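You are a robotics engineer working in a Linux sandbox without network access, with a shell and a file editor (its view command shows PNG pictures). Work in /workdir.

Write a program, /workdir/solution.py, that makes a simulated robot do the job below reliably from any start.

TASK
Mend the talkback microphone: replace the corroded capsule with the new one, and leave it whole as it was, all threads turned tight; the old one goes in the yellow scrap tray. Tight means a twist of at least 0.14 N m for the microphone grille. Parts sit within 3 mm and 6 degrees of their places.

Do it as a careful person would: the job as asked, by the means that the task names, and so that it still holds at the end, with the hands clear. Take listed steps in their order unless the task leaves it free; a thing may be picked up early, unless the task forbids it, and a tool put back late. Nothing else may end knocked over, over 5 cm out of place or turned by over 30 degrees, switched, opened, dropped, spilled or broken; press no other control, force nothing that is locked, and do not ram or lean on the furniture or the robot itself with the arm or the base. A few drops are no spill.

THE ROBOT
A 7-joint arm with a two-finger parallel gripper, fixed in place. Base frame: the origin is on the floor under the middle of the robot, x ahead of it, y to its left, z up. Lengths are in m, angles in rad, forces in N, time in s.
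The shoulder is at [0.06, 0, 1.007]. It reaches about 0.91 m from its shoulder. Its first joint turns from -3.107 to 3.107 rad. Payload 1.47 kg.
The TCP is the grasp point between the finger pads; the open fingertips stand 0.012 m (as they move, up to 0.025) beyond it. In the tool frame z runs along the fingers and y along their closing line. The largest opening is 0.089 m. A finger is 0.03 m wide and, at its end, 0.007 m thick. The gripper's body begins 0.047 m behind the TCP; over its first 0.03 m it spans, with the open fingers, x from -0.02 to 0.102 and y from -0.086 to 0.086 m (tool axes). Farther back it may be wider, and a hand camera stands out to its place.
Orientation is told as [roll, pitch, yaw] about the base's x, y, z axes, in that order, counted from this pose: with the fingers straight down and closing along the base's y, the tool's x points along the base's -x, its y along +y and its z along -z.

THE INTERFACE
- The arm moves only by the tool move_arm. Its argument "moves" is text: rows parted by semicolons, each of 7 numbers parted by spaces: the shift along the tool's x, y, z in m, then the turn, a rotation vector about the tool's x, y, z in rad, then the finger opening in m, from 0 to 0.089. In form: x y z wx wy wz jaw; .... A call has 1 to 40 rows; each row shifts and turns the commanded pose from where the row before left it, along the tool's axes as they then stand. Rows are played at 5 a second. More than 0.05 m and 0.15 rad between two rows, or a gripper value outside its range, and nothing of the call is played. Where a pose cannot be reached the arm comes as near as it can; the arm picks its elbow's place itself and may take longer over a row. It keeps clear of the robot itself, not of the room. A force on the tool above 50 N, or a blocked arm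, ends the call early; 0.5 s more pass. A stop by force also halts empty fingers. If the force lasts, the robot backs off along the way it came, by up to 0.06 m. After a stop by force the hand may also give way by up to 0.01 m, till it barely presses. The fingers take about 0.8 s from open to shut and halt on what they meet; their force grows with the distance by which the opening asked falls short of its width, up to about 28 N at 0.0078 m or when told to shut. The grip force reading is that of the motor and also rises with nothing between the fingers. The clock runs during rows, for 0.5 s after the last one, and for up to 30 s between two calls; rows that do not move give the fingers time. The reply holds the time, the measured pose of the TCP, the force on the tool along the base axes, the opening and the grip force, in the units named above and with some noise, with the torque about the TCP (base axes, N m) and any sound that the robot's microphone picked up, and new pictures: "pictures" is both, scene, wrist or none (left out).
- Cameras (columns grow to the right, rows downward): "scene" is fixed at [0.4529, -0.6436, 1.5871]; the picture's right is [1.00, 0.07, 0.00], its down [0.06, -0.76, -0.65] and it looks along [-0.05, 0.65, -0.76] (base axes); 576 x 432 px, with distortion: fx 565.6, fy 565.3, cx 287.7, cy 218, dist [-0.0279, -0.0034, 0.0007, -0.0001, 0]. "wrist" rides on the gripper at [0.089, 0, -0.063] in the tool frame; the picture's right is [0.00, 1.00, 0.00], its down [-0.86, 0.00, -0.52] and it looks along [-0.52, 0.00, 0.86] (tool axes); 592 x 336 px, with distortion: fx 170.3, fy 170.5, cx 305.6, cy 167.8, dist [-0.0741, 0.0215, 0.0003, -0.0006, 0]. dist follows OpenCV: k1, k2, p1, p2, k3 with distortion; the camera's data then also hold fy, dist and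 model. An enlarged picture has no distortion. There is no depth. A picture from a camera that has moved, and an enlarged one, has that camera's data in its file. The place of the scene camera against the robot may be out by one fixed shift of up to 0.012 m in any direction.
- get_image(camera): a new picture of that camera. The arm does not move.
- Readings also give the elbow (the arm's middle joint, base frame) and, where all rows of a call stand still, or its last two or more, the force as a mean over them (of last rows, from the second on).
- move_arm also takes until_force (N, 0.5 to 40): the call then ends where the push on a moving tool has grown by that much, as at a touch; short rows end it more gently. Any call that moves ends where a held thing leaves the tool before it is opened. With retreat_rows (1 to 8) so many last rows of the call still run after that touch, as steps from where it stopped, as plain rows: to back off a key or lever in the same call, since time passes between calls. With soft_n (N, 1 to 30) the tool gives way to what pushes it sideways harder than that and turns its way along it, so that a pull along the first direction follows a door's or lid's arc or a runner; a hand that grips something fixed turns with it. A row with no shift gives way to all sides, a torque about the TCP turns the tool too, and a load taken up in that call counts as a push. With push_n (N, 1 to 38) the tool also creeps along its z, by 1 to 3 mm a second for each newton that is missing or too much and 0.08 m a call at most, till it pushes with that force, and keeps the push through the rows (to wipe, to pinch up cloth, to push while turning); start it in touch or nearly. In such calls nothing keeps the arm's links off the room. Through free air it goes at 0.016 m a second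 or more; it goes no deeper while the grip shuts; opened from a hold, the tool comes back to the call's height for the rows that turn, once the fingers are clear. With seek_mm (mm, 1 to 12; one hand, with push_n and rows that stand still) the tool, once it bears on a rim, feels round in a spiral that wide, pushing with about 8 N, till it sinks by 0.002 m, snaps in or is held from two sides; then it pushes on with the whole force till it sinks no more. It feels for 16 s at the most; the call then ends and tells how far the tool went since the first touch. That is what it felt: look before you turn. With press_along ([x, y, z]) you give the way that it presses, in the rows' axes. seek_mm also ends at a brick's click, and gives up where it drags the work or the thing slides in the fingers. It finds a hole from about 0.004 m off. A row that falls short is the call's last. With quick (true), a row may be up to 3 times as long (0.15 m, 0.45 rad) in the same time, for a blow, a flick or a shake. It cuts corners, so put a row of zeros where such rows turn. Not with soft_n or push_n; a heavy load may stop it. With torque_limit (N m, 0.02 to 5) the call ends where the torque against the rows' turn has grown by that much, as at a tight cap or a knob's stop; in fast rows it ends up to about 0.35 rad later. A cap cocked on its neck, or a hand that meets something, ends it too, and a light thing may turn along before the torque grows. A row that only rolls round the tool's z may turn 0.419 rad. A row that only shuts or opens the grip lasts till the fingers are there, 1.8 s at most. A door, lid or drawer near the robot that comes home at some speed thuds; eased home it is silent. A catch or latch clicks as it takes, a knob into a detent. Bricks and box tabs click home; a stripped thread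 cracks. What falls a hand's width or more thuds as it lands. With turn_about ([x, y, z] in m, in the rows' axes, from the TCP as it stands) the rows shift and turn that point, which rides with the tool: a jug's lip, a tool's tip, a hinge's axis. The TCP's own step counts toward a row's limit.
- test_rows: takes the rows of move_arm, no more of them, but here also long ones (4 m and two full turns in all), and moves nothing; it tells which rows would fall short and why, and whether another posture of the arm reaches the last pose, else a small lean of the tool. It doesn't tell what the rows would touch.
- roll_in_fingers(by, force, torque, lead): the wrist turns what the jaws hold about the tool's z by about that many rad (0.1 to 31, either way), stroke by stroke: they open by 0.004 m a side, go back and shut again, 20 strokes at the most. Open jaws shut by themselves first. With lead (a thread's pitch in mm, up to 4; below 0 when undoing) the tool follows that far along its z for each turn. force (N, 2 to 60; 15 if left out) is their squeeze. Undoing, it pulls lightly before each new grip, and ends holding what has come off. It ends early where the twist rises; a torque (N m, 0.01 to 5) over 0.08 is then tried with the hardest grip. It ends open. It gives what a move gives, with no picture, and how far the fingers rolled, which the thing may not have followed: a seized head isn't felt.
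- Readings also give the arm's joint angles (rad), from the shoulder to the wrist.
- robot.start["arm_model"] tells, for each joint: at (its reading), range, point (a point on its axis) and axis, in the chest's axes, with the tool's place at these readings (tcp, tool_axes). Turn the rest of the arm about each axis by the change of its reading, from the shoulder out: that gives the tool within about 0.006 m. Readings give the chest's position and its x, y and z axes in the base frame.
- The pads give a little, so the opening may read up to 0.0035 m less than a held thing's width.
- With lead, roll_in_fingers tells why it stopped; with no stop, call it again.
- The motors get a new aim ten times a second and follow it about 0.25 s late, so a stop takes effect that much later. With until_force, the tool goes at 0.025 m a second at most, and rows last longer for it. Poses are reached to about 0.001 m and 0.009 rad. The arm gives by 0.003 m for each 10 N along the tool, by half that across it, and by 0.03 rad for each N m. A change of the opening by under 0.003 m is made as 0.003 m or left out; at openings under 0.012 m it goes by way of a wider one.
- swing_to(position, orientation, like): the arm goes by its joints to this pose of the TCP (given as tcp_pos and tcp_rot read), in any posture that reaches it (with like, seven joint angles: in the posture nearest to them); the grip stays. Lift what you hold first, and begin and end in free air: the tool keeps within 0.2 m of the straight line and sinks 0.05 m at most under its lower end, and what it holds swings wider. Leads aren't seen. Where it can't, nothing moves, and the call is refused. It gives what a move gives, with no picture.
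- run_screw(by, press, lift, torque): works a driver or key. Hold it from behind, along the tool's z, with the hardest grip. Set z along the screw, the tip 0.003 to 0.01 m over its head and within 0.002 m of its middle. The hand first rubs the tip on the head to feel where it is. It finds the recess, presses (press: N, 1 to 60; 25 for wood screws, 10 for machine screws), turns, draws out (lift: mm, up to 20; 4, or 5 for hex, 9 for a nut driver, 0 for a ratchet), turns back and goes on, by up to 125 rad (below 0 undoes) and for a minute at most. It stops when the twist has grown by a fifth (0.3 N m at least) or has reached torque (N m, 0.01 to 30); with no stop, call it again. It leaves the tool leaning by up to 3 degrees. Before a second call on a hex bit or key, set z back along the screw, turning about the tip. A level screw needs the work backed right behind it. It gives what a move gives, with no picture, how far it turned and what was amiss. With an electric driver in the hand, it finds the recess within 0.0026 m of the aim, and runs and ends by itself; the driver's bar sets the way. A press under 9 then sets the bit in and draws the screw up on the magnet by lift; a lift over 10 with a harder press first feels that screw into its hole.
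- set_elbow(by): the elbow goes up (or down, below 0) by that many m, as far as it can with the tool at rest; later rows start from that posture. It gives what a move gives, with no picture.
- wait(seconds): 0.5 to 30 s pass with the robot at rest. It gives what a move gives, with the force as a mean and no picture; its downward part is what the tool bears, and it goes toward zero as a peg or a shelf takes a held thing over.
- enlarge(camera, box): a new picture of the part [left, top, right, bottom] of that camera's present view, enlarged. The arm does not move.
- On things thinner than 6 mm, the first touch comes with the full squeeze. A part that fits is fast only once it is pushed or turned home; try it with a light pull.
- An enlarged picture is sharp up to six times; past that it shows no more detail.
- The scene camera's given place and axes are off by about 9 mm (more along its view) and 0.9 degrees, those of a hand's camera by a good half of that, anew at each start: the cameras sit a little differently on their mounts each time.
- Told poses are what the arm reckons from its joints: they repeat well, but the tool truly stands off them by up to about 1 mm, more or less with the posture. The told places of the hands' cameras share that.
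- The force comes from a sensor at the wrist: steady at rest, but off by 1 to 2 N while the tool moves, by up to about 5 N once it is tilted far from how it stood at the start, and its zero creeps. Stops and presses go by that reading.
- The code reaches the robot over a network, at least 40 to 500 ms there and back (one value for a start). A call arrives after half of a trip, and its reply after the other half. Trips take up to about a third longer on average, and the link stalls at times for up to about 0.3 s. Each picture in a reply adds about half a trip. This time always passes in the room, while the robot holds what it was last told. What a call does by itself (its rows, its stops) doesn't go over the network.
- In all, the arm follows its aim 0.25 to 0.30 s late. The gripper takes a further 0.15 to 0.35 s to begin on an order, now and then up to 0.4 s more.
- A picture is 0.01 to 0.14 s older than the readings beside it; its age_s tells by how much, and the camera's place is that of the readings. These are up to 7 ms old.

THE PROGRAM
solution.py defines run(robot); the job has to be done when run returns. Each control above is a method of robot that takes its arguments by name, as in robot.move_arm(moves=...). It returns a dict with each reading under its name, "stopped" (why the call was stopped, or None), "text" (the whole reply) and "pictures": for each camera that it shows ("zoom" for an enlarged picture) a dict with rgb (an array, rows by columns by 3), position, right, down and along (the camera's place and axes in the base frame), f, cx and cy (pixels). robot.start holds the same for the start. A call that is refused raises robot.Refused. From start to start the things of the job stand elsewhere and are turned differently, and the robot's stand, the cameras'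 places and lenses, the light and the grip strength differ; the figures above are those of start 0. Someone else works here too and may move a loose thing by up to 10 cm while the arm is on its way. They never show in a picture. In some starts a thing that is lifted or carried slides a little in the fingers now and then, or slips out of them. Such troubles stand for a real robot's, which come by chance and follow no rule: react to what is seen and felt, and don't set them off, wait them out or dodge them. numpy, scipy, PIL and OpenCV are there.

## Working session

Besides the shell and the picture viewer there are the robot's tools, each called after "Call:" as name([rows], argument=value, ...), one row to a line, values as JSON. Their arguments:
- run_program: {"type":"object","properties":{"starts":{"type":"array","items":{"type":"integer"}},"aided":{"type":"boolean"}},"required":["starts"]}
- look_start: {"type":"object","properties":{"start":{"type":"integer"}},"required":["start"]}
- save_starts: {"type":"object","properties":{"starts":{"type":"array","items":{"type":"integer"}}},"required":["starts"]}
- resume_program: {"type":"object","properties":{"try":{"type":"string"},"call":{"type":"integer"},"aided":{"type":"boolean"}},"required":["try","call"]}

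Start 0 reads:
time_s: 0.0
tcp_pos: [0.3852, -0.0708, 1.2408]
tcp_rot: [0.0, 0.0, 0.002]
wrist_force: [-0.1, -0.1, -0.2]
wrist_torque: [0.01, -0.01, 0.0]
opening: 0.0888
grasp_force: 0.0
joint angles: [-1.752, -0.688, 0.771, 1.504, 0.538, 2.1, 2.325]
elbow: [0.1241, 0.1482, 1.257]
chest position: [-0.0001, -0.0001, 1.0071]
chest axes: [[1.0, 0.0004, 0.0], [-0.0004, 1.0, 0.0], [0.0, 0.0, 1.0]]
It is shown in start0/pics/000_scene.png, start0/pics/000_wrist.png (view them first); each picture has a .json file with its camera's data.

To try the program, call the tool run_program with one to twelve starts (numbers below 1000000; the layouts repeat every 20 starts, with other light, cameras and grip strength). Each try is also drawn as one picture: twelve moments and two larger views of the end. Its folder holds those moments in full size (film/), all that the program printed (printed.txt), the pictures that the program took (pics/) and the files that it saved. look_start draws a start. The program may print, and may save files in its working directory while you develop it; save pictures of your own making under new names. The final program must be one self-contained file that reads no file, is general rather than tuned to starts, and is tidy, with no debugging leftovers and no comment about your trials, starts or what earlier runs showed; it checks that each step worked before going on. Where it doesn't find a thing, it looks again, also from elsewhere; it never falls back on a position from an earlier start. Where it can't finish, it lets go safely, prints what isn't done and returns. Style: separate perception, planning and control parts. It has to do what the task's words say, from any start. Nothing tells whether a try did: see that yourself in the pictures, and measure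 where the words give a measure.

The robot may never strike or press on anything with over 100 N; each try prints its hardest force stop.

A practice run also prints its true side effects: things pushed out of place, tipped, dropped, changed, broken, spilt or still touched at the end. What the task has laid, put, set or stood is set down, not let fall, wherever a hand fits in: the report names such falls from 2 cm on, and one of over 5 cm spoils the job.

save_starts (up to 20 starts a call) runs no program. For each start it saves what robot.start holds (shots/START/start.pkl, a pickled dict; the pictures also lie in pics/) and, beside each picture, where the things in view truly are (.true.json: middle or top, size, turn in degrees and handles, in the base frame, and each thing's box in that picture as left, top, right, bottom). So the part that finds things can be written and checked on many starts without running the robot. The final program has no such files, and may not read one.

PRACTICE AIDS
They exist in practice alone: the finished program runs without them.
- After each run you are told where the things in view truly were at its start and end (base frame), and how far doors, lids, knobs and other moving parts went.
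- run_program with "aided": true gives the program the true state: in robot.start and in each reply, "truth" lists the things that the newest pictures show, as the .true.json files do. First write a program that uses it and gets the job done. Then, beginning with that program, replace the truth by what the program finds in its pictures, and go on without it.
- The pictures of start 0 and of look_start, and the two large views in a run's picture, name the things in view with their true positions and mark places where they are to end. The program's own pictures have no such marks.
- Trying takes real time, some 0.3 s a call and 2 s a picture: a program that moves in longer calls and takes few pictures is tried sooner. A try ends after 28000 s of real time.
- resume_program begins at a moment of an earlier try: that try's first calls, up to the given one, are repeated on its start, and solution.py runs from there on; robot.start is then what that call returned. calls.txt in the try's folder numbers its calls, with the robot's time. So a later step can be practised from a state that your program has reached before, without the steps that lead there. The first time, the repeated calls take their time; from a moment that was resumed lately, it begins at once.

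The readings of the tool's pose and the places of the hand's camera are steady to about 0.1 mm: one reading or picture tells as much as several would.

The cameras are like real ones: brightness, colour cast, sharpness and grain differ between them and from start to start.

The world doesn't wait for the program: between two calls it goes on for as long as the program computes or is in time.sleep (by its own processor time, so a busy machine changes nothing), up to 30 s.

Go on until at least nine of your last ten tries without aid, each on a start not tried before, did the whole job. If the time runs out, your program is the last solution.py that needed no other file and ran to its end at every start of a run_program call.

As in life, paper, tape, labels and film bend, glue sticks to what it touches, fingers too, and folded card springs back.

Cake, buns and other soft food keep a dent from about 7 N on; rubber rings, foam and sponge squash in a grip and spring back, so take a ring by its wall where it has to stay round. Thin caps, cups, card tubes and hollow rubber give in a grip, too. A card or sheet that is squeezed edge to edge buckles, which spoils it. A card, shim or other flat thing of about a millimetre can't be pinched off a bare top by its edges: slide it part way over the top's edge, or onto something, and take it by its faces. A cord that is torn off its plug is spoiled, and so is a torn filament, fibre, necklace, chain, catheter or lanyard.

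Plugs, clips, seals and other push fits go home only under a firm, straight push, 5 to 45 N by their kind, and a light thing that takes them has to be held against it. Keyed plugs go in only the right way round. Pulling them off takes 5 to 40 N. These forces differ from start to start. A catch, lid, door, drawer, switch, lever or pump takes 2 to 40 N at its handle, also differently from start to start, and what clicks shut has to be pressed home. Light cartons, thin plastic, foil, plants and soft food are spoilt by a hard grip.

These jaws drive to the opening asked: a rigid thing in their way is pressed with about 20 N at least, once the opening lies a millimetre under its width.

```bash
cd /workdir; ls -laR . | head -50; cat start0/pics/*.json; nproc; free -g; python3 -c "import cv2, scipy, numpy; print(cv2.__version__, scipy.__version__, numpy.__version__)"
```

```text
.:
total 16
drwxr-xr-x  4 agent agent 4096 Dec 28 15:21 .
drwxr-xr-x 22 root  root  4096 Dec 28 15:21 ..
drwxr-xr-x  2 agent agent 4096 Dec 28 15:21 pics
drwxr-xr-x  3 agent agent 4096 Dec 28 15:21 start0

./pics:
total 8
drwxr-xr-x 2 agent agent 4096 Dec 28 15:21 .
drwxr-xr-x 4 agent agent 4096 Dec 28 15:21 ..

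./start0:
total 12
drwxr-xr-x 3 agent agent 4096 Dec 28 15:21 .
drwxr-xr-x 4 agent agent 4096 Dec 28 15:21 ..
drwxr-xr-x 2 agent agent 4096 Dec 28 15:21 pics

./start0/pics:
total 644
drwxr-xr-x 2 agent agent   4096 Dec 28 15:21 .
drwxr-xr-x 3 agent agent   4096 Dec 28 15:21 ..
-rw-r--r-- 1 agent agent    278 Jan  1  1970 000_scene.json
-rw-r--r-- 1 agent agent 376707 Jan  1  1970 000_scene.png
-rw-r--r-- 1 agent agent    275 Jan  1  1970 000_wrist.json
-rw-r--r-- 1 agent agent 264017 Jan  1  1970 000_wrist.png
{"position": [0.4529, -0.6436, 1.5871], "right": [0.9973, 0.0736, 0.0], "down": [0.0561, -0.7599, -0.6477], "along": [-0.0477, 0.6459, -0.7619], "f": 565.6, "cx": 287.7, "cy": 218.0, "fy": 565.3, "dist": [-0.0279, -0.0034, 0.0007, -0.0001, 0], "model": "radial", "age_s": 0.035}{"position": [0.2964, -0.0702, 1.3038], "right": [-0.0012, 1.0, 0.0008], "down": [0.8554, 0.0006, 0.5179], "along": [0.5179, 0.0013, -0.8554], "f": 170.3, "cx": 305.6, "cy": 167.8, "fy": 170.5, "dist": [-0.0741, 0.0215, 0.0003, -0.0006, 0], "model": "radial", "age_s": 0.028}2
               total        used        free      shared  buff/cache   available
Mem:               3           0           3           0           0           3
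Swap:              0           0           0
4.12.0 1.16.1 2.3.5
```

View /workdir/start0/pics/000_scene.png

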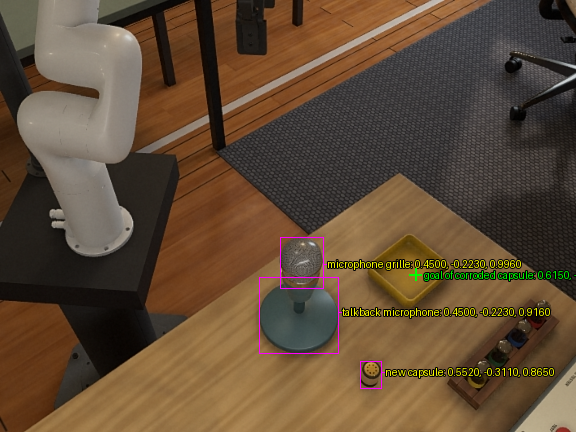

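View /workdir/start0/pics/000_wrist.png

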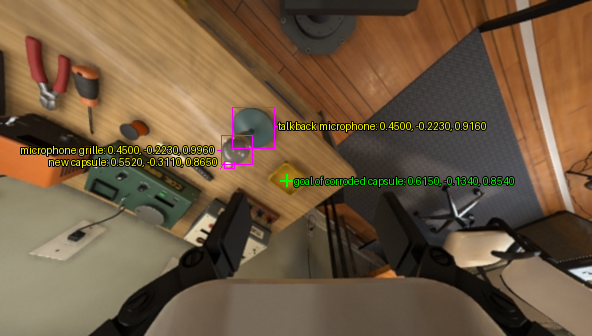

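Call:
save_starts(starts=[0,1,2,3,4,5,6,7,8,9,10,11,12,13,14,15,16,17,18,19])

```text
shots/0: start.pkl, pics/000_scene.true.json, pics/000_wrist.true.json
shots/1: start.pkl, pics/000_scene.true.json, pics/000_wrist.true.json
shots/2: start.pkl, pics/000_scene.true.json, pics/000_wrist.true.json
shots/3: start.pkl, pics/000_scene.true.json, pics/000_wrist.true.json
shots/4: start.pkl, pics/000_scene.true.json, pics/000_wrist.true.json
shots/5: start.pkl, pics/000_scene.true.json, pics/000_wrist.true.json
shots/6: start.pkl, pics/000_scene.true.json, pics/000_wrist.true.json
shots/7: start.pkl, pics/000_scene.true.json, pics/000_wrist.true.json
shots/8: start.pkl, pics/000_scene.true.json, pics/000_wrist.true.json
shots/9: start.pkl, pics/000_scene.true.json, pics/000_wrist.true.json
shots/10: start.pkl, pics/000_scene.true.json, pics/000_wrist.true.json
shots/11: start.pkl, pics/000_scene.true.json, pics/000_wrist.true.json
shots/12: start.pkl, pics/000_scene.true.json, pics/000_wrist.true.json
shots/13: start.pkl, pics/000_scene.true.json, pics/000_wrist.true.json
shots/14: start.pkl, pics/000_scene.true.json, pics/000_wrist.true.json
shots/15: start.pkl, pics/000_scene.true.json, pics/000_wrist.true.json
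shots/16: start.pkl, pics/000_scene.true.json, pics/000_wrist.true.json
shots/17: start.pkl, pics/000_scene.true.json, pics/000_wrist.true.json
shots/18: start.pkl, pics/000_scene.true.json, pics/000_wrist.true.json
shots/19: start.pkl, pics/000_scene.true.json, pics/000_wrist.true.json
```

```bash
cd /workdir; ls shots/0 shots/0/pics; cat shots/0/pics/000_scene.true.json; echo; cat shots/0/pics/000_wrist.true.json; echo; python3 -c "
import pickle
s=pickle.load(open('shots/0/start.pkl','rb'))
for k,v in s.items():
    if k=='pictures':
        for c,p in v.items(): print(c,{a:(b if a!='rgb' else b.shape) for a,b in p.items()})
    else: print(k,v)
"
```

```text
shots/0:
pics
start.pkl

shots/0/pics:
000_scene.json
000_scene.png
000_scene.true.json
000_wrist.json
000_wrist.png
000_wrist.true.json
{"time_s": 0.0, "things": [{"name": "talkback microphone", "centre": [0.45, -0.223, 0.916], "size": [0.116, 0.116, 0.132], "yaw": -105.0, "tilt": 0, "foot_top_z": [0.85, 0.982], "box": [259, 277, 338, 353]}, {"name": "new capsule", "centre": [0.552, -0.311, 0.865], "size": [0.025, 0.025, 0.03], "yaw": -19.0, "tilt": 0, "foot_top_z": [0.85, 0.88], "box": [360, 361, 381, 388]}, {"name": "microphone grille", "centre": [0.45, -0.223, 0.996], "size": [0.054, 0.054, 0.056], "yaw": -105.0, "tilt": 0, "foot_top_z": [0.968, 1.025], "box": [280, 237, 323, 288]}, {"name": "yellow scrap tray", "top": [0.615, -0.134, 0.854], "size": [0.088, 0.078], "yaw": -135.0}]}
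{"time_s": 0.0, "things": [{"name": "talkback microphone", "centre": [0.45, -0.223, 0.916], "size": [0.116, 0.116, 0.132], "yaw": -105.0, "tilt": 0, "foot_top_z": [0.85, 0.982], "box": [232, 107, 274, 148]}, {"name": "new capsule", "centre": [0.552, -0.311, 0.865], "size": [0.025, 0.025, 0.03], "yaw": -19.0, "tilt": 0, "foot_top_z": [0.85, 0.88], "box": [224, 161, 234, 168]}, {"name": "microphone grille", "centre": [0.45, -0.223, 0.996], "size": [0.054, 0.054, 0.056], "yaw": -105.0, "tilt": 0, "foot_top_z": [0.968, 1.025], "box": [221, 135, 252, 164]}, {"name": "yellow scrap tray", "top": [0.615, -0.134, 0.854], "size": [0.088, 0.078], "yaw": -135.0}]}
stopped None
text time_s: 0.0
tcp_pos: [0.3852, -0.0708, 1.2408]
tcp_rot: [0.0, 0.0, 0.002]
wrist_force: [-0.1, -0.1, -0.2]
wrist_torque: [0.01, -0.01, 0.0]
opening: 0.0888
grasp_force: 0.0
joint angles: [-1.752, -0.688, 0.771, 1.504, 0.538, 2.1, 2.325]
elbow: [0.1241, 0.1482, 1.257]
chest position: [-0.0001, -0.0001, 1.0071]
chest axes: [[1.0, 0.0004, 0.0], [-0.0004, 1.0, 0.0], [0.0, 0.0, 1.0]]
time_s 0.0
tcp_pos [0.3852, -0.0708, 1.2408]
tcp_rot [0.0, 0.0, 0.002]
wrist_force [-0.1, -0.1, -0.2]
wrist_torque [0.01, -0.01, 0.0]
opening 0.0888
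grasp_force 0.0
joint angles [-1.752, -0.688, 0.771, 1.504, 0.538, 2.1, 2.325]
elbow [0.1241, 0.1482, 1.257]
chest position [-0.0001, -0.0001, 1.0071]
chest axes [[1.0, 0.0004, 0.0], [-0.0004, 1.0, 0.0], [0.0, 0.0, 1.0]]
scene {'position': array([ 0.4529, -0.6436,  1.5871]), 'right': array([0.9973, 0.0736, 0.    ]), 'down': array([ 0.0561, -0.7599, -0.6477]), 'along': array([-0.0477,  0.6459, -0.7619]), 'f': 565.6, 'cx': 287.7, 'cy': 218.0, 'fy': 565.3, 'dist': array([-0.0279, -0.0034,  0.0007, -0.0001,  0.    ]), 'model': 'radial', 'age_s': 0.035, 'rgb': (432, 576, 3)}
wrist {'position': array([ 0.2964, -0.0702,  1.3038]), 'right': array([-1.2e-03,  1.0e+00,  8.0e-04]), 'down': array([8.554e-01, 6.000e-04, 5.179e-01]), 'along': array([ 0.5179,  0.0013, -0.8554]), 'f': 170.3, 'cx': 305.6, 'cy': 167.8, 'fy': 170.5, 'dist': array([-0.0741,  0.0215,  0.0003, -0.0006,  0.    ]), 'model': 'radial', 'age_s': 0.028, 'rgb': (336, 592, 3)}
arm_model {'at': [-1.75266, -0.68801, 0.77178, 1.505, 0.53826, 2.09928, 2.32425], 'range': [[-3.05433, 3.05433], [-2.02458, 2.05949], [-3.05433, 3.05433], [-0.05236, 3.15905], [-3.05433, 3.05433], [-1.65806, 3.10669], [-3.05433, 3.05433]], 'point': [[0.06, 0.0, 0.0], [0.06, 0.0, 0.0], [0.0937, 0.183, 0.2264], [0.1244, 0.1478, 0.2502], [0.3331, -0.0157, 0.4806], [0.3331, -0.0157, 0.4806], [0.3852, -0.0711, 0.3836]], 'axis': [[0.0, 0.0, 1.0], [0.9835, -0.1809, 0.0], [0.1149, 0.6245, 0.7725], [0.8023, 0.4003, -0.4429], [0.5921, -0.6281, 0.5048], [0.7278, 0.6857, -0.0004], [0.0002, -0.0008, -1.0]], 'slides': [False, False, False, False, False, False, False], 'tcp': [0.3853, -0.0712, 0.2338], 'tool_axes': [[-1.0, -0.0021, -0.0002], [-0.0021, 1.0, -0.0008], [0.0002, -0.0008, -1.0]]}
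```

```bash
cd /workdir; mkdir -p tmp; python3 -c "
import pickle,numpy as np,cv2
for cam in ['scene','wrist']:
  ims=[]
  for i in range(20):
    s=pickle.load(open(f'shots/{i}/start.pkl','rb'))
    im=s['pictures'][cam]['rgb'][:,:,::-1].copy()
    cv2.putText(im,str(i),(5,25),0,0.9,(0,255,0),2)
    ims.append(im)
  print(set(i.shape for i in ims))
  for k in range(0,20,9):
    g=ims[k:k+9]
    while len(g)<9: g.append(g[0]*0)
    cv2.imwrite(f'tmp/{cam}_{k}.png',np.vstack([np.hstack(g[j:j+3]) for j in (0,3,6)]))
"
```

```text
{(432, 576, 3)}
{(336, 592, 3)}
```

View /workdir/tmp/scene_0.png

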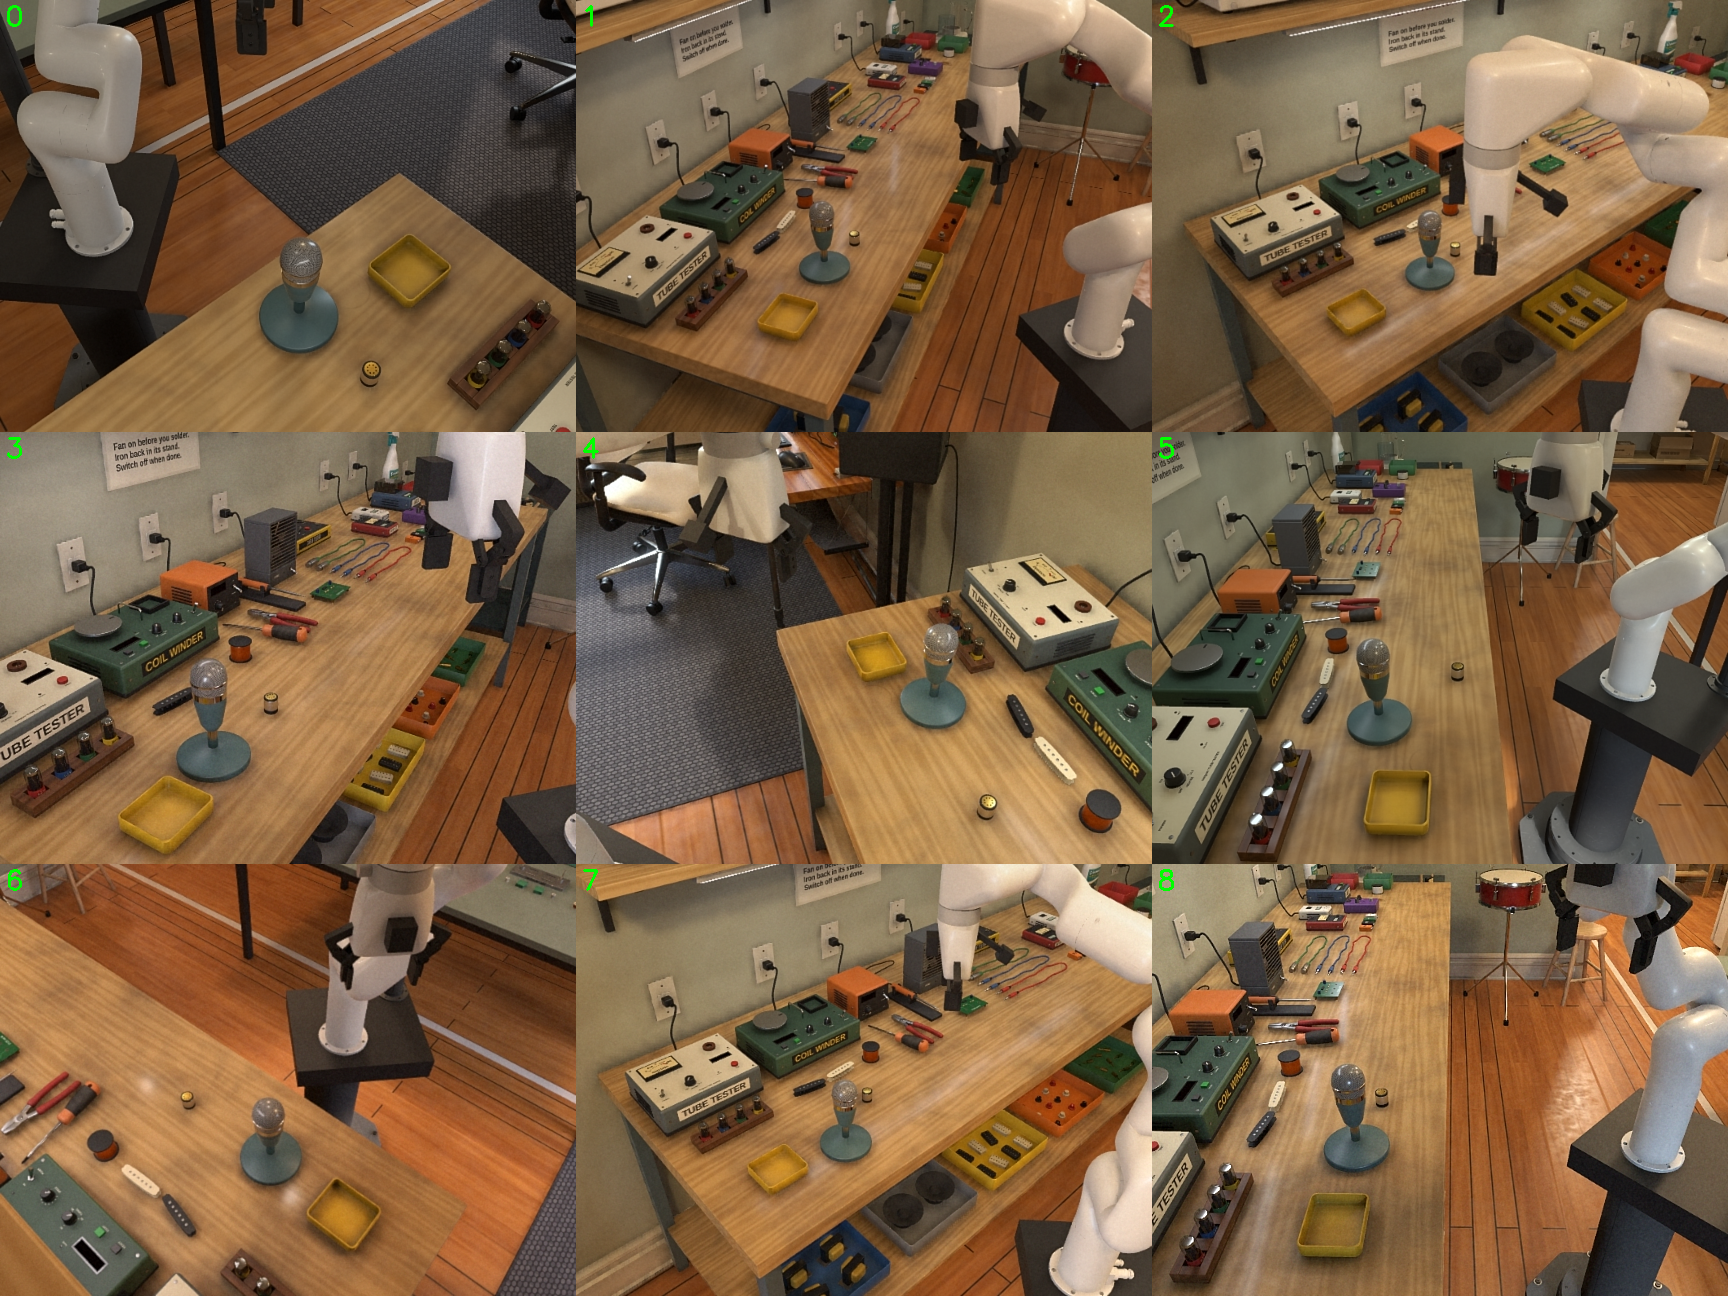

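View /workdir/tmp/scene_9.png

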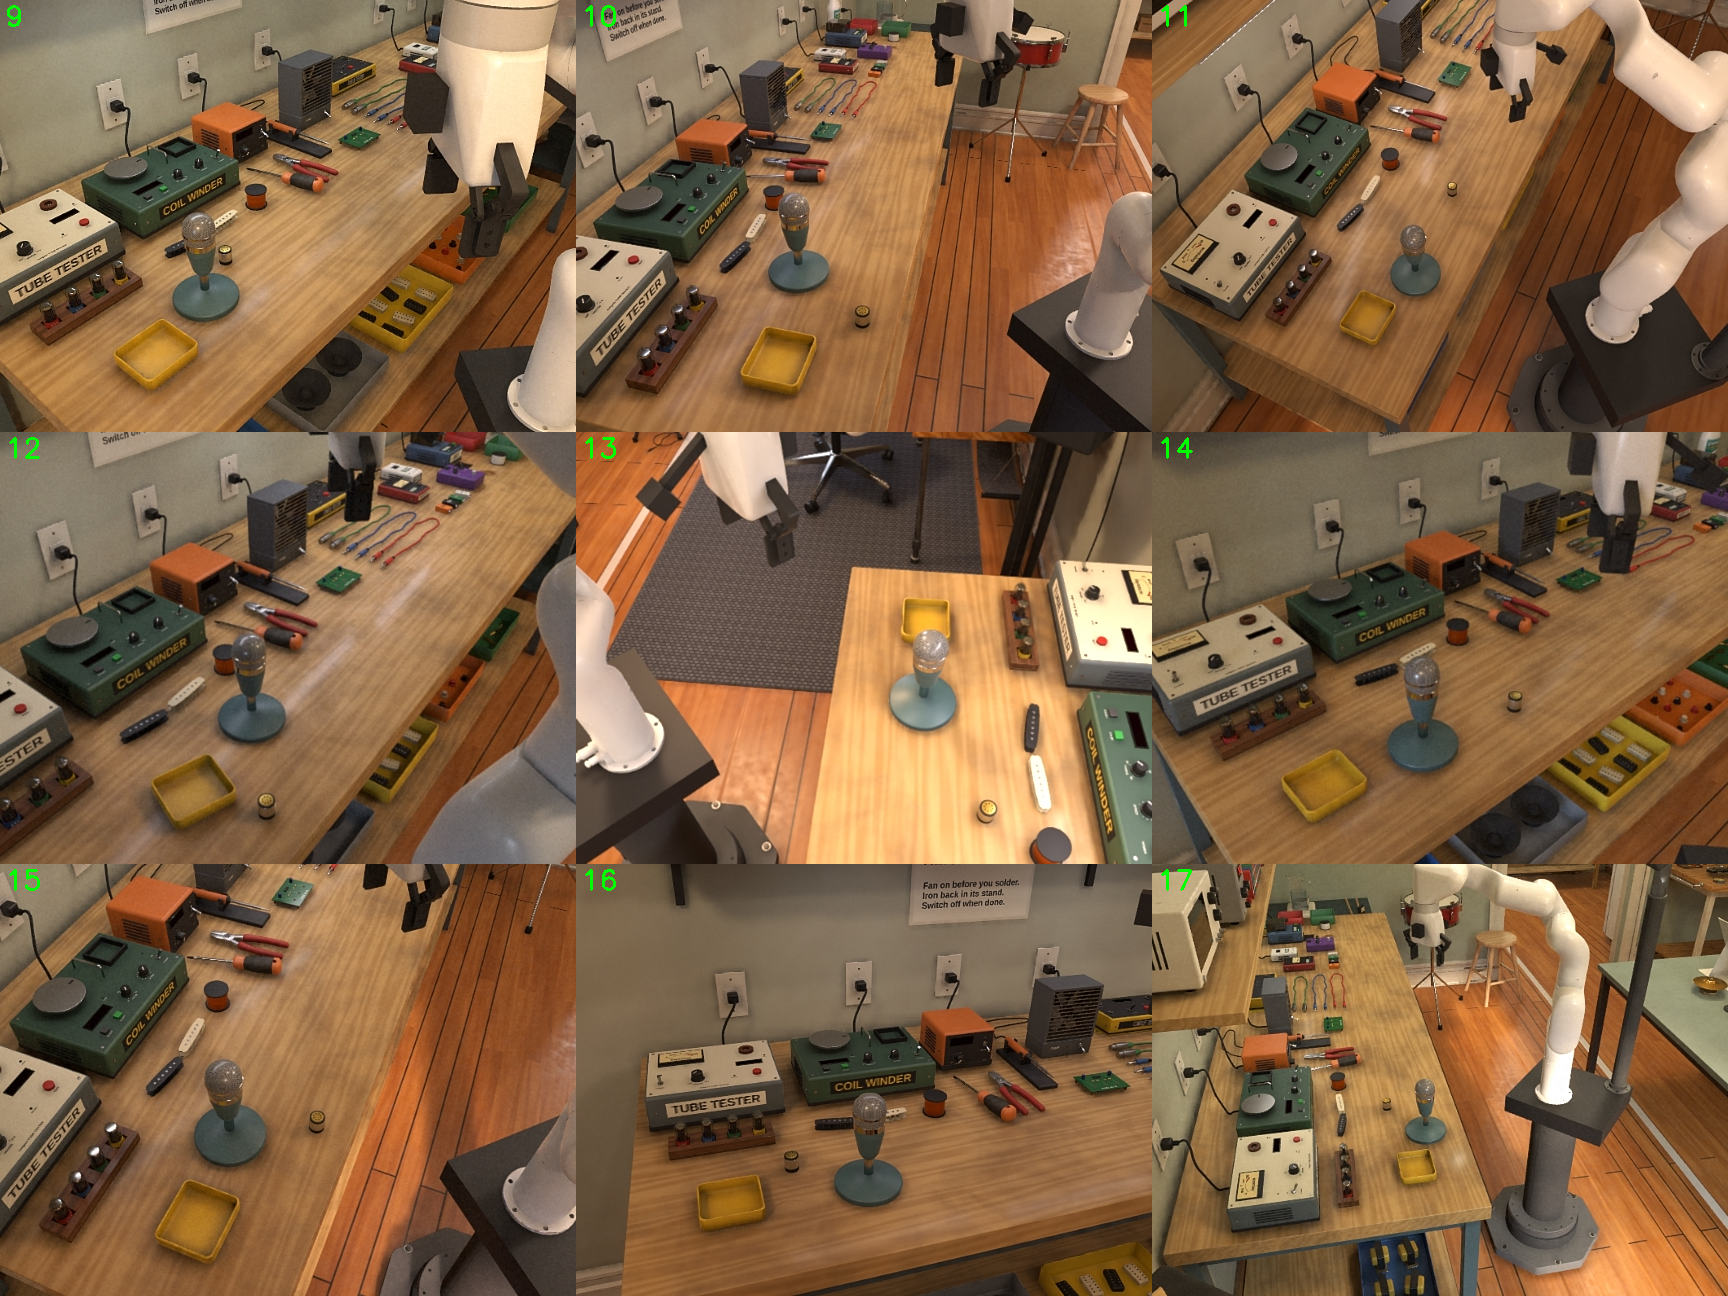

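```bash
cd /workdir; python3 -c "
import pickle,json,numpy as np
for i in range(20):
    s=pickle.load(open(f'shots/{i}/start.pkl','rb'))
    t=json.load(open(f'shots/{i}/pics/000_scene.true.json'))['things']
    print(i,s['tcp_pos'],s['tcp_rot'],s['chest position'],s['scene']['position'] if 'scene' in s else s['pictures']['scene']['position'], round(s['pictures']['scene']['f']))
    for x in t: print('    ',x['name'][:14],x.get('centre',x.get('top')),x['size'],x['yaw'],x.get('foot_top_z'))
"
```

```text
0 [0.3852, -0.0708, 1.2408] [0.0, 0.0, 0.002] [-0.0001, -0.0001, 1.0071] [ 0.4529 -0.6436  1.5871] 566
     talkback micro [0.45, -0.223, 0.916] [0.116, 0.116, 0.132] -105.0 [0.85, 0.982]
     new capsule [0.552, -0.311, 0.865] [0.025, 0.025, 0.03] -19.0 [0.85, 0.88]
     microphone gri [0.45, -0.223, 0.996] [0.054, 0.054, 0.056] -105.0 [0.968, 1.025]
     yellow scrap t [0.615, -0.134, 0.854] [0.088, 0.078] -135.0 None
1 [0.3528, -0.0726, 1.1951] [0.002, 0.0, 0.0] [-0.0, 0.0001, 1.007] [0.8732 0.6417 1.6402] 566
     talkback micro [0.562, -0.339, 0.916] [0.116, 0.116, 0.132] -168.0 [0.85, 0.982]
     new capsule [0.461, -0.407, 0.865] [0.025, 0.025, 0.03] -58.0 [0.85, 0.88]
     microphone gri [0.562, -0.339, 0.996] [0.054, 0.054, 0.056] -168.0 [0.968, 1.025]
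     yellow scrap t [0.686, -0.205, 0.854] [0.088, 0.078] -135.0 None
2 [0.3898, 0.0325, 1.2034] [0.002, 0.0, 0.002] [0.0001, -0.0, 1.007] [0.4069 0.7051 1.7241] 566
     talkback micro [0.508, -0.321, 0.916] [0.116, 0.116, 0.132] -139.0 [0.85, 0.982]
     new capsule [0.453, -0.406, 0.865] [0.025, 0.025, 0.03] -48.0 [0.85, 0.88]
     microphone gri [0.508, -0.321, 0.996] [0.054, 0.054, 0.056] -139.0 [0.968, 1.025]
     yellow scrap t [0.651, -0.169, 0.854] [0.088, 0.078] -135.0 None
3 [0.3911, -0.0161, 1.2094] [0.002, 0.0, 0.002] [0.0001, 0.0001, 1.0071] [0.7005 0.5053 1.4246] 563
     talkback micro [0.644, -0.215, 0.916] [0.116, 0.116, 0.132] -135.0 [0.85, 0.982]
     new capsule [0.529, -0.323, 0.865] [0.025, 0.025, 0.03] -87.0 [0.85, 0.88]
     microphone gri [0.644, -0.215, 0.996] [0.054, 0.054, 0.056] -135.0 [0.968, 1.025]
     yellow scrap t [0.721, -0.099, 0.854] [0.088, 0.078] -135.0 None
4 [0.4067, -0.1168, 1.1709] [0.0, 0.0, 0.0] [-0.0001, -0.0001, 1.007] [-0.0615 -0.4917  1.5507] 520
     talkback micro [0.555, -0.341, 0.916] [0.116, 0.116, 0.132] -139.0 [0.85, 0.982]
     new capsule [0.383, -0.482, 0.865] [0.025, 0.025, 0.03] 45.0 [0.85, 0.88]
     microphone gri [0.555, -0.341, 0.996] [0.054, 0.054, 0.056] -139.0 [0.968, 1.025]
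     yellow scrap t [0.615, -0.205, 0.854] [0.088, 0.078] -135.0 None
     yellow scrap t [0.615, -0.205, 0.862] [0.1, 0.09, 0.025] -135.0 [0.85, 0.875]
5 [0.3899, -0.0343, 1.1668] [0.0, 0.0, 0.0] [-0.0, 0.0001, 1.0068] [0.9965 0.3617 1.4433] 479
     talkback micro [0.631, -0.194, 0.916] [0.116, 0.116, 0.132] 158.0 [0.85, 0.982]
     new capsule [0.434, -0.194, 0.865] [0.025, 0.025, 0.03] -155.0 [0.85, 0.88]
     microphone gri [0.631, -0.194, 0.996] [0.054, 0.054, 0.056] 158.0 [0.968, 1.025]
     yellow scrap t [0.721, -0.028, 0.854] [0.088, 0.078] -135.0 None
6 [0.3576, -0.0368, 1.194] [0.004, 0.002, 0.002] [0.0001, -0.0001, 1.0071] [ 0.8786 -0.2142  1.6429] 470
     talkback micro [0.452, -0.214, 0.916] [0.116, 0.116, 0.132] -171.0 [0.85, 0.982]
     new capsule [0.314, -0.371, 0.865] [0.025, 0.025, 0.03] -138.0 [0.85, 0.88]
     microphone gri [0.452, -0.214, 0.996] [0.054, 0.054, 0.056] -171.0 [0.968, 1.025]
     yellow scrap t [0.58, -0.099, 0.854] [0.088, 0.078] -135.0 None
     yellow scrap t [0.58, -0.099, 0.862] [0.1, 0.09, 0.025] -135.0 [0.85, 0.875]
7 [0.3467, -0.3066, 1.2004] [0.002, 0.0, 0.0] [-0.0001, 0.0002, 1.0068] [0.459  0.6786 1.7467] 566
     talkback micro [0.551, -0.23, 0.916] [0.116, 0.116, 0.132] -122.0 [0.85, 0.982]
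     new capsule [0.513, -0.387, 0.865] [0.025, 0.025, 0.03] 68.0 [0.85, 0.88]
     microphone gri [0.551, -0.23, 0.996] [0.054, 0.054, 0.056] -122.0 [0.968, 1.025]
     yellow scrap t [0.686, -0.134, 0.854] [0.088, 0.078] -135.0 None
     copper wire sp [0.513, -0.562, 0.87] [0.048, 0.048, 0.04] -45.0 [0.85, 0.89]
8 [0.382, -0.0235, 1.2488] [-0.002, 0.002, 0.002] [0.0001, -0.0, 1.007] [0.9153 0.2645 1.4725] 502
     talkback micro [0.56, -0.326, 0.916] [0.116, 0.116, 0.132] -179.0 [0.85, 0.982]
     new capsule [0.445, -0.4, 0.865] [0.025, 0.025, 0.03] 142.0 [0.85, 0.88]
     microphone gri [0.56, -0.326, 0.996] [0.054, 0.054, 0.056] -179.0 [0.968, 1.025]
     yellow scrap t [0.686, -0.205, 0.854] [0.088, 0.078] -135.0 None
9 [0.3566, 0.1617, 1.2527] [0.0, 0.0, 0.001] [0.0001, -0.0001, 1.0071] [0.5448 0.5548 1.534 ] 566
     talkback micro [0.615, -0.195, 0.916] [0.116, 0.116, 0.132] -140.0 [0.85, 0.982]
     new capsule [0.58, -0.297, 0.865] [0.025, 0.025, 0.03] 59.0 [0.85, 0.88]
     microphone gri [0.615, -0.195, 0.996] [0.054, 0.054, 0.056] -140.0 [0.968, 1.025]
     yellow scrap t [0.686, -0.063, 0.854] [0.088, 0.078] -135.0 None
10 [0.3088, -0.2009, 1.2234] [0.002, 0.0, 0.002] [-0.0, 0.0001, 1.007] [0.8008 0.3013 1.4754] 489
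     talkback micro [0.532, -0.352, 0.916] [0.116, 0.116, 0.132] -124.0 [0.85, 0.982]
     new capsule [0.496, -0.179, 0.865] [0.025, 0.025, 0.03] 16.0 [0.85, 0.88]
     microphone gri [0.532, -0.352, 0.996] [0.054, 0.054, 0.056] -124.0 [0.968, 1.025]
     yellow scrap t [0.651, -0.169, 0.854] [0.088, 0.078] -135.0 None
11 [0.2524, -0.3037, 1.2358] [-0.002, 0.0, 0.0] [0.0, 0.0001, 1.007] [0.6416 0.4419 1.9705] 566
     talkback micro [0.484, -0.211, 0.916] [0.116, 0.116, 0.132] -114.0 [0.85, 0.982]
     new capsule [0.321, -0.413, 0.865] [0.025, 0.025, 0.03] -28.0 [0.85, 0.88]
     microphone gri [0.484, -0.211, 0.996] [0.054, 0.054, 0.056] -114.0 [0.968, 1.025]
     yellow scrap t [0.615, -0.134, 0.854] [0.088, 0.078] -135.0 None
12 [0.1682, -0.3532, 1.2525] [0.0, -0.002, 0.0] [0.0001, 0.0001, 1.0068] [0.3477 0.296  1.5276] 552
     talkback micro [0.301, -0.38, 0.916] [0.116, 0.116, 0.132] -130.0 [0.85, 0.982]
     new capsule [0.299, -0.186, 0.865] [0.025, 0.025, 0.03] -25.0 [0.85, 0.88]
     microphone gri [0.301, -0.38, 0.996] [0.054, 0.054, 0.056] -130.0 [0.968, 1.025]
     yellow scrap t [0.401, -0.231, 0.854] [0.088, 0.078] -154.0 None
13 [0.2937, -0.2169, 1.241] [0.0, 0.0, 0.0] [0.0002, -0.0002, 1.007] [ 0.0858 -0.6557  1.6045] 524
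     talkback micro [0.485, -0.333, 0.916] [0.116, 0.116, 0.132] 153.0 [0.85, 0.982]
     new capsule [0.417, -0.538, 0.865] [0.025, 0.025, 0.03] 78.0 [0.85, 0.88]
     microphone gri [0.485, -0.333, 0.996] [0.054, 0.054, 0.056] 153.0 [0.968, 1.025]
     yellow scrap t [0.615, -0.205, 0.854] [0.088, 0.078] -135.0 None
14 [0.363, -0.1471, 1.2425] [0.0, 0.0, 0.0] [-0.0001, -0.0001, 1.007] [0.499  0.4608 1.5109] 566
     talkback micro [0.585, -0.204, 0.916] [0.116, 0.116, 0.132] -121.0 [0.85, 0.982]
     new capsule [0.435, -0.314, 0.865] [0.025, 0.025, 0.03] -100.0 [0.85, 0.88]
     microphone gri [0.585, -0.204, 0.996] [0.054, 0.054, 0.056] -121.0 [0.968, 1.025]
     yellow scrap t [0.721, -0.099, 0.854] [0.088, 0.078] -135.0 None
15 [0.2763, -0.2774, 1.2172] [0.0, 0.0, 0.002] [0.0001, 0.0, 1.007] [0.6397 0.2338 1.6347] 560
     talkback micro [0.523, -0.26, 0.916] [0.116, 0.116, 0.132] -150.0 [0.85, 0.982]
     new capsule [0.387, -0.223, 0.865] [0.025, 0.025, 0.03] 176.0 [0.85, 0.88]
     microphone gri [0.523, -0.26, 0.996] [0.054, 0.054, 0.056] -150.0 [0.968, 1.025]
     yellow scrap t [0.615, -0.134, 0.854] [0.088, 0.078] -135.0 None
16 [0.2311, -0.3161, 1.2292] [0.002, 0.002, 0.002] [-0.0002, -0.0, 1.007] [0.251  0.4445 1.4686] 566
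     talkback micro [0.593, -0.221, 0.916] [0.116, 0.116, 0.132] -163.0 [0.85, 0.982]
     new capsule [0.731, -0.194, 0.865] [0.025, 0.025, 0.03] -123.0 [0.85, 0.88]
     microphone gri [0.593, -0.221, 0.996] [0.054, 0.054, 0.056] -163.0 [0.968, 1.025]
     yellow scrap t [0.757, -0.063, 0.854] [0.088, 0.078] -135.0 None
17 [0.2304, -0.4013, 1.2005] [0.0, 0.0, 0.002] [-0.0002, 0.0001, 1.0069] [1.583  0.5436 1.8752] 566
     talkback micro [0.578, -0.169, 0.916] [0.116, 0.116, 0.132] -167.0 [0.85, 0.982]
     new capsule [0.553, -0.329, 0.865] [0.025, 0.025, 0.03] -173.0 [0.85, 0.88]
     microphone gri [0.578, -0.169, 0.996] [0.054, 0.054, 0.056] -167.0 [0.968, 1.025]
     yellow scrap t [0.721, -0.099, 0.854] [0.088, 0.078] -135.0 None
18 [0.2106, -0.3319, 1.2461] [0.0, 0.002, 0.004] [-0.0001, 0.0, 1.0071] [1.0097 0.5448 1.5941] 566
     talkback micro [0.469, -0.283, 0.916] [0.116, 0.116, 0.132] -109.0 [0.85, 0.982]
     new capsule [0.323, -0.369, 0.865] [0.025, 0.025, 0.03] 74.0 [0.85, 0.88]
     microphone gri [0.469, -0.283, 0.996] [0.054, 0.054, 0.056] -109.0 [0.968, 1.025]
     yellow scrap t [0.615, -0.205, 0.854] [0.088, 0.078] -135.0 None
19 [0.2342, -0.2926, 1.1771] [0.0, 0.002, 0.002] [-0.0001, -0.0, 1.0072] [0.4956 0.4559 1.582 ] 566
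     talkback micro [0.451, -0.166, 0.916] [0.116, 0.116, 0.132] -132.0 [0.85, 0.982]
     new capsule [0.403, -0.254, 0.865] [0.025, 0.025, 0.03] 142.0 [0.85, 0.88]
     microphone gri [0.451, -0.166, 0.996] [0.054, 0.054, 0.056] -132.0 [0.968, 1.025]
     yellow scrap t [0.615, -0.063, 0.854] [0.088, 0.078] -135.0 None
     copper wire sp [0.442, -0.491, 0.87] [0.048, 0.048, 0.04] -45.0 [0.85, 0.89]
     pickup bobbin [0.516, -0.417, 0.858] [0.084, 0.02, 0.016] 49.0 [0.85, 0.865]
     cross screwdri [0.375, -0.587, 0.865] [0.204, 0.034, 0.031] -35.0 [0.85, 0.881]
```

```bash
cd /workdir; cat > lib.py <<'EOF'
import numpy as np, cv2, pickle
from scipy.spatial.transform import Rotation as Rot
R0=np.diag([-1.,1.,-1.])
def rot_of(rpy): return Rot.from_euler('xyz',rpy).as_matrix()@R0
def rpy_of(R): return Rot.from_matrix(R@R0).as_euler('xyz')
def down(yaw,pitch=0.): return Rot.from_euler('z',yaw).as_matrix()@Rot.from_euler('y',pitch).as_matrix()@R0
def project(pic,P):
    P=np.atleast_2d(P)-pic['position']
    z=P@pic['along']; x=P@pic['right']/z; y=P@pic['down']/z
    d=pic.get('dist')
    if d is not None:
        r2=x*x+y*y; k=1+d[0]*r2+d[1]*r2*r2+d[4]*r2**3
        x,y=x*k+2*d[2]*x*y+d[3]*(r2+2*x*x), y*k+d[2]*(r2+2*y*y)+2*d[3]*x*y
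    return np.stack([pic['f']*x+pic['cx'],pic.get('fy',pic['f'])*y+pic['cy']],1)
class Arm:
    def __init__(s,robot):
        s.r=robot; s.last=robot.start; s.jaw=min(0.089,robot.start['opening']); s.sync(); s.n=0
    def sync(s):
        s.p=np.array(s.last['tcp_pos']); s.R=rot_of(s.last['tcp_rot'])
    def show(s,tag,o):
        s.last=o
        print(tag,'|',' '.join(l for l in o['text'].split('\n') if not l.startswith(('chest','elbow','truth'))) [:900])
    def go(s,p=None,R=None,jaw=None,step=0.04,turn=0.14,hold=0,tag='go',**kw):
        p=s.p if p is None else np.array(p,float); R=s.R if R is None else R
        if jaw is not None: s.jaw=jaw
        rv=Rot.from_matrix(s.R.T@R).as_rotvec()
        n=max(1,int(np.ceil(max(np.linalg.norm(p-s.p)/step,np.linalg.norm(rv)/turn))))
        rows=[];Rc=s.R
        for i in range(n):
            d=Rc.T@((p-s.p)/n); rows.append([*d,*(rv/n),s.jaw]); Rc=Rc@Rot.from_rotvec(rv/n).as_matrix()
        rows+= [[0]*6+[s.jaw]]*hold
        for k in range(0,len(rows),40):
            o=s.r.move_arm(moves='; '.join(' '.join('%.6f'%v for v in r) for r in rows[k:k+40]),**kw)
            s.show(tag,o)
            if o['stopped']: break
        s.p,s.R=p,R
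        if o['stopped']: s.sync()
        return o
    def keep(s,name,pic,**extra):
        s.n+=1
        pickle.dump(dict(pic=pic,tcp=s.last['tcp_pos'],rot=s.last['tcp_rot'],opening=s.last['opening'],**extra),open('%03d_%s.pkl'%(s.n,name),'wb'))
    def zoom(s,cam,P,half,name):
        pic=s.r.get_image(camera=cam)['pictures'][cam]
        u,v=project(pic,P)[0]; h,w=pic['rgb'].shape[:2]
        box=[int(max(0,u-half)),int(max(0,v-half)),int(min(w,u+half)),int(min(h,v+half))]
        o=s.r.enlarge(camera=cam,box=box)
        s.keep(name,o['pictures']['zoom'],truth=o.get('truth'))
        return o
def thing(o,name):
    t=o['truth']
    if isinstance(t,dict): t=t['things']
    for x in t:
        if x['name']==name: return x
EOF
cat lib.py > solution.py; cat >> solution.py <<'EOF'
def run(robot):
    a=Arm(robot)
    print(robot.start['truth'])
    m=np.array(thing(robot.start,'microphone grille')['centre'])
    c=np.array(thing(robot.start,'new capsule')['centre'])
    o=a.zoom('scene',m-[0,0,0.05],70,'mic'); print(o['text'], {k:(v if k!='rgb' else v.shape) for k,v in o['pictures']['zoom'].items()})
    a.zoom('scene',c,25,'cap')
    a.go([m[0],m[1],1.10],down(0),pictures='both')
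    o=a.zoom('wrist',m,50,'micw'); print(o['text'], {k:(v if k!='rgb' else v.shape) for k,v in o['pictures']['zoom'].items()})
    a.go([c[0],c[1],1.10],down(0))
    a.go([c[0],c[1],0.93],down(0),pictures='both')
    a.zoom('wrist',c,30,'capw')
    a.go([c[0],c[1],0.875],down(0),pictures='both')
    a.zoom('wrist',c,45,'capw')
    a.go([c[0],c[1],1.10],down(0))
EOF
```

```text
(no output)
```

Call:
run_program(starts=[3], aided=true)

```text
start 3: the program ran to its end; ended at 15 s after 15 calls; force stops 0; side effects: none; picture: runs/002_start3/film.png
truly, at the start (base frame, m): talkback microphone middle [0.644, -0.215, 0.916], turned -135.0 degrees; new capsule middle [0.529, -0.323, 0.865], turned -87.0 degrees; microphone grille middle [0.644, -0.215, 0.996], turned -135.0 degrees; yellow scrap tray top [0.721, -0.099, 0.854], turned -135.0 degrees
truly, at the end (base frame, m): talkback microphone middle [0.644, -0.215, 0.916], turned -135.0 degrees; new capsule middle [0.529, -0.323, 0.865], turned -87.0 degrees; microphone grille middle [0.644, -0.215, 0.996], turned -135.0 degrees; yellow scrap tray top [0.721, -0.099, 0.854], turned -135.0 degrees; pickup bobbin middle [0.622, -0.452, 0.858], turned 49.0 degrees; pickup bobbin middle [0.693, -0.382, 0.858], turned 35.0 degrees; copper wire spool middle [0.548, -0.527, 0.87], turned -45.0 degrees; pickup winder start button middle [0.738, -0.49, 0.924], slid to -0.0 (shut 0.0, open 0.003); pickup winder reset button middle [0.766, -0.461, 0.924], slid to -0.0 (shut 0.0, open 0.003); pickup winder turns knob middle [0.711, -0.541, 0.929], turned to 0.0 degrees (shut 0.0, open 270.0); pickup winder speed knob middle [0.668, -0.583, 0.929], turned to 0.0 degrees (shut 0.0, open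 270.0); vacuum tube middle [0.8, -0.275, 0.884], turned -135.0 degrees; pickup winder power switch middle [0.628, -0.616, 0.934], turned to -0.0 degrees (shut 0.0, open 50.0); vacuum tube middle [0.832, -0.242, 0.884], turned -135.0 degrees; cross screwdriver middle [0.481, -0.622, 0.865], turned -35.0 degrees; tube tester test button middle [0.87, -0.367, 0.934], slid to -0.0 (shut 0.0, open 0.003)
truly, parts that move: tube tester test button slides from 0 (shut) to 3 (open) mm: -0 at the start, -0 to -0 on the way, -0 at the end; pickup winder reset button slides from 0 (shut) to 3 (open) mm: -0 at the start, -0 to -0 on the way, -0 at the end; pickup winder start button slides from 0 (shut) to 3 (open) mm: -0 at the start, -0 to -0 on the way, -0 at the end; tube tester heater knob turns from 0 (shut) to 270 (open) degrees: 0 at the start, 0 to 0 on the way, 0 at the end; pickup winder turns knob turns from 0 (shut) to 270 (open) degrees: 0 at the start, 0 to 0 on the way, 0 at the end; pickup winder speed knob turns from 0 (shut) to 270 (open) degrees: 0 at the start, 0 to 0 on the way, 0 at the end; pickup winder power switch turns from 0 (shut) to 50 (open) degrees: -0 at the start, -0 to -0 on the way, -0 at the end
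: 'new capsule', 'centre': [0.529, -0.323, 0.865], 'size': [0.025, 0.025, 0.03], 'yaw': -87.0, 'tilt': 0, 'foot_top_z': [0.85, 0.88]}, {'name': 'microphone grille', 'centre': [0.644, -0.215, 0.996], 'size': [0.054, 0.054, 0.056], 'yaw': -135.0, 'tilt': 0, 'foot_top_z': [0.968, 1.025]}, {'name': 'yellow scrap tray', 'top': [0.721, -0.099, 0.854], 'size': [0.088, 0.078], 'yaw': -135.0}]
3.10 times; it has an f, cx and cy of its own {'position': array([0.7005, 0.5053, 1.4246]), 'right': array([-0.9715,  0.2372,  0.    ]), 'down': array([ 0.1132,  0.4636, -0.8788]), 'along': array([-0.2084, -0.8537, -0.4772]), 'f': 1744.2, 'cx': 526.3, 'cy': 55.9, 'age_s': 0.092, 'rgb': (435, 576, 3)}
go | time_s: 5.9 tcp_pos: [0.644, -0.215, 1.1015] tcp_rot: [0.002, 0.0, 0.002] wrist_force: [-0.3, 0.2, 0.5] wrist_torque: [-0.03, -0.03, 0.0] opening: 0.0888 grasp_force: 0.1 joint angles: [-0.323, 0.71, -0.08, 0.63, 0.054, 1.803, 2.768] joints allow a turn about the tool's z of: [0.349, -5.934]
3.31 times; it has an f, cx and cy of its own {'position': array([ 0.5577, -0.2145,  1.1658]), 'right': array([-0.0021,  1.    ,  0.0018]), 'down': array([8.569e-01, 8.000e-04, 5.153e-01]), 'along': array([ 0.5153,  0.0026, -0.8569]), 'f': 563.0, 'cx': 301.1, 'cy': 210.6, 'age_s': 0.038, 'rgb': (335, 592, 3)}
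go | time_s: 8.1 tcp_pos: [0.529, -0.3224, 1.101] tcp_rot: [0.003, 0.0, 0.004] wrist_force: [-0.2, -0.1, -0.4] wrist_torque: [0.02, -0.03, 0.0] opening: 0.0888 grasp_force: 0.0 joint angles: [-0.492, 0.367, -0.155, 1.185, 0.059, 1.597, 2.501] joints allow a turn about the tool's z of: [0.524, -5.76]
go | time_s: 10.6 tcp_pos: [0.5288, -0.3229, 0.9308] tcp_rot: [0.002, 0.0, 0.0] wrist_force: [0.3, 0.0, 0.2] wrist_torque: [-0.01, 0.05, 0.0] opening: 0.0888 grasp_force: 0.0 joint angles: [-0.459, 0.367, -0.171, 1.674, 0.07, 1.108, 2.492] joints allow a turn about the tool's z of: [0.698, -6.109]
go | time_s: 12.5 tcp_pos: [0.5296, -0.3232, 0.8756] tcp_rot: [0.002, 0.0, 0.0] wrist_force: [0.0, 0.1, 0.3] wrist_torque: [-0.02, 0.0, 0.0] opening: 0.0888 grasp_force: 0.0 joint angles: [-0.456, 0.429, -0.171, 1.749, 0.087, 0.974, 2.48] joints allow a turn about the tool's z of: [0.698, -6.109]
go | time_s: 15.2 tcp_pos: [0.5296, -0.3232, 1.0993] tcp_rot: [0.003, 0.002, 0.002] wrist_force: [0.6, 0.2, -0.7] wrist_torque: [-0.05, 0.08, 0.0] opening: 0.0888 grasp_force: 0.1 joint angles: [-0.45, 0.372, -0.215, 1.183, 0.079, 1.597, 2.492] joints allow a turn about the tool's z of: [0.524, -5.76]
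```

```bash
cd /workdir; ls -R runs/002_start3 | head -60; cat runs/002_start3/calls.txt | cut -c1-200; cat > sheet.py <<'EOF'
import sys,cv2,numpy as np
out=sys.argv[1]; cols=int(sys.argv[2]); fs=sys.argv[3:]
ims=[]
for f in fs:
    if f.endswith('.pkl'):
        import pickle
        im=pickle.load(open(f,'rb'))['pic']['rgb'][:,:,::-1].copy()
    else: im=cv2.imread(f)
    cv2.putText(im,'/'.join(f.split('/')[-1:])[:-4],(3,14),0,0.5,(0,255,0),1); ims.append(im)
h=max(i.shape[0] for i in ims); w=max(i.shape[1] for i in ims)
rows=(len(ims)+cols-1)//cols
S=np.zeros((rows*h,cols*w,3),np.uint8)
for k,im in enumerate(ims): S[k//cols*h:k//cols*h+im.shape[0],k%cols*w:k%cols*w+im.shape[1]]=im
cv2.imwrite(out,S)
EOF
python3 sheet.py tmp/a.png 3 runs/002_start3/*.pkl runs/002_start3/pics/*wrist.png
```

```text
runs/002_start3:
001_mic.pkl
002_cap.pkl
003_micw.pkl
004_capw.pkl
005_capw.pkl
calls.txt
film
film.png
pics
printed.txt
solution.py

runs/002_start3/film:
00_0s.png
01_0s.png
02_0s.png
03_1s.png
04_1s.png
05_6s.png
06_6s.png
07_11s.png
08_11s.png
09_12s.png
10_12s.png
11_15s.png

runs/002_start3/pics:
000_scene.json
000_scene.png
000_wrist.json
000_wrist.png
001_scene.json
001_scene.png
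002_zoom.json
002_zoom.png
003_scene.json
003_scene.png
004_zoom.json
004_zoom.png
005_scene.json
005_scene.png
005_wrist.json
005_wrist.png
006_wrist.json
006_wrist.png
007_zoom.json
007_zoom.png
009_scene.json
009_scene.png
009_wrist.json
009_wrist.png
010_wrist.json
010_wrist.png
011_zoom.json
011_zoom.png
012_scene.json
012_scene.png
012_wrist.json
012_wrist.png
1 0.1 s get_image
2 0.4 s enlarge
3 0.7 s get_image
4 0.9 s enlarge
5 5.9 s move_arm
6 6.2 s get_image
7 6.5 s enlarge
8 8.1 s move_arm
9 10.6 s move_arm
10 11.0 s get_image
11 11.3 s enlarge
12 12.5 s move_arm
13 12.8 s get_image
14 13.1 s enlarge
15 15.2 s move_arm
```

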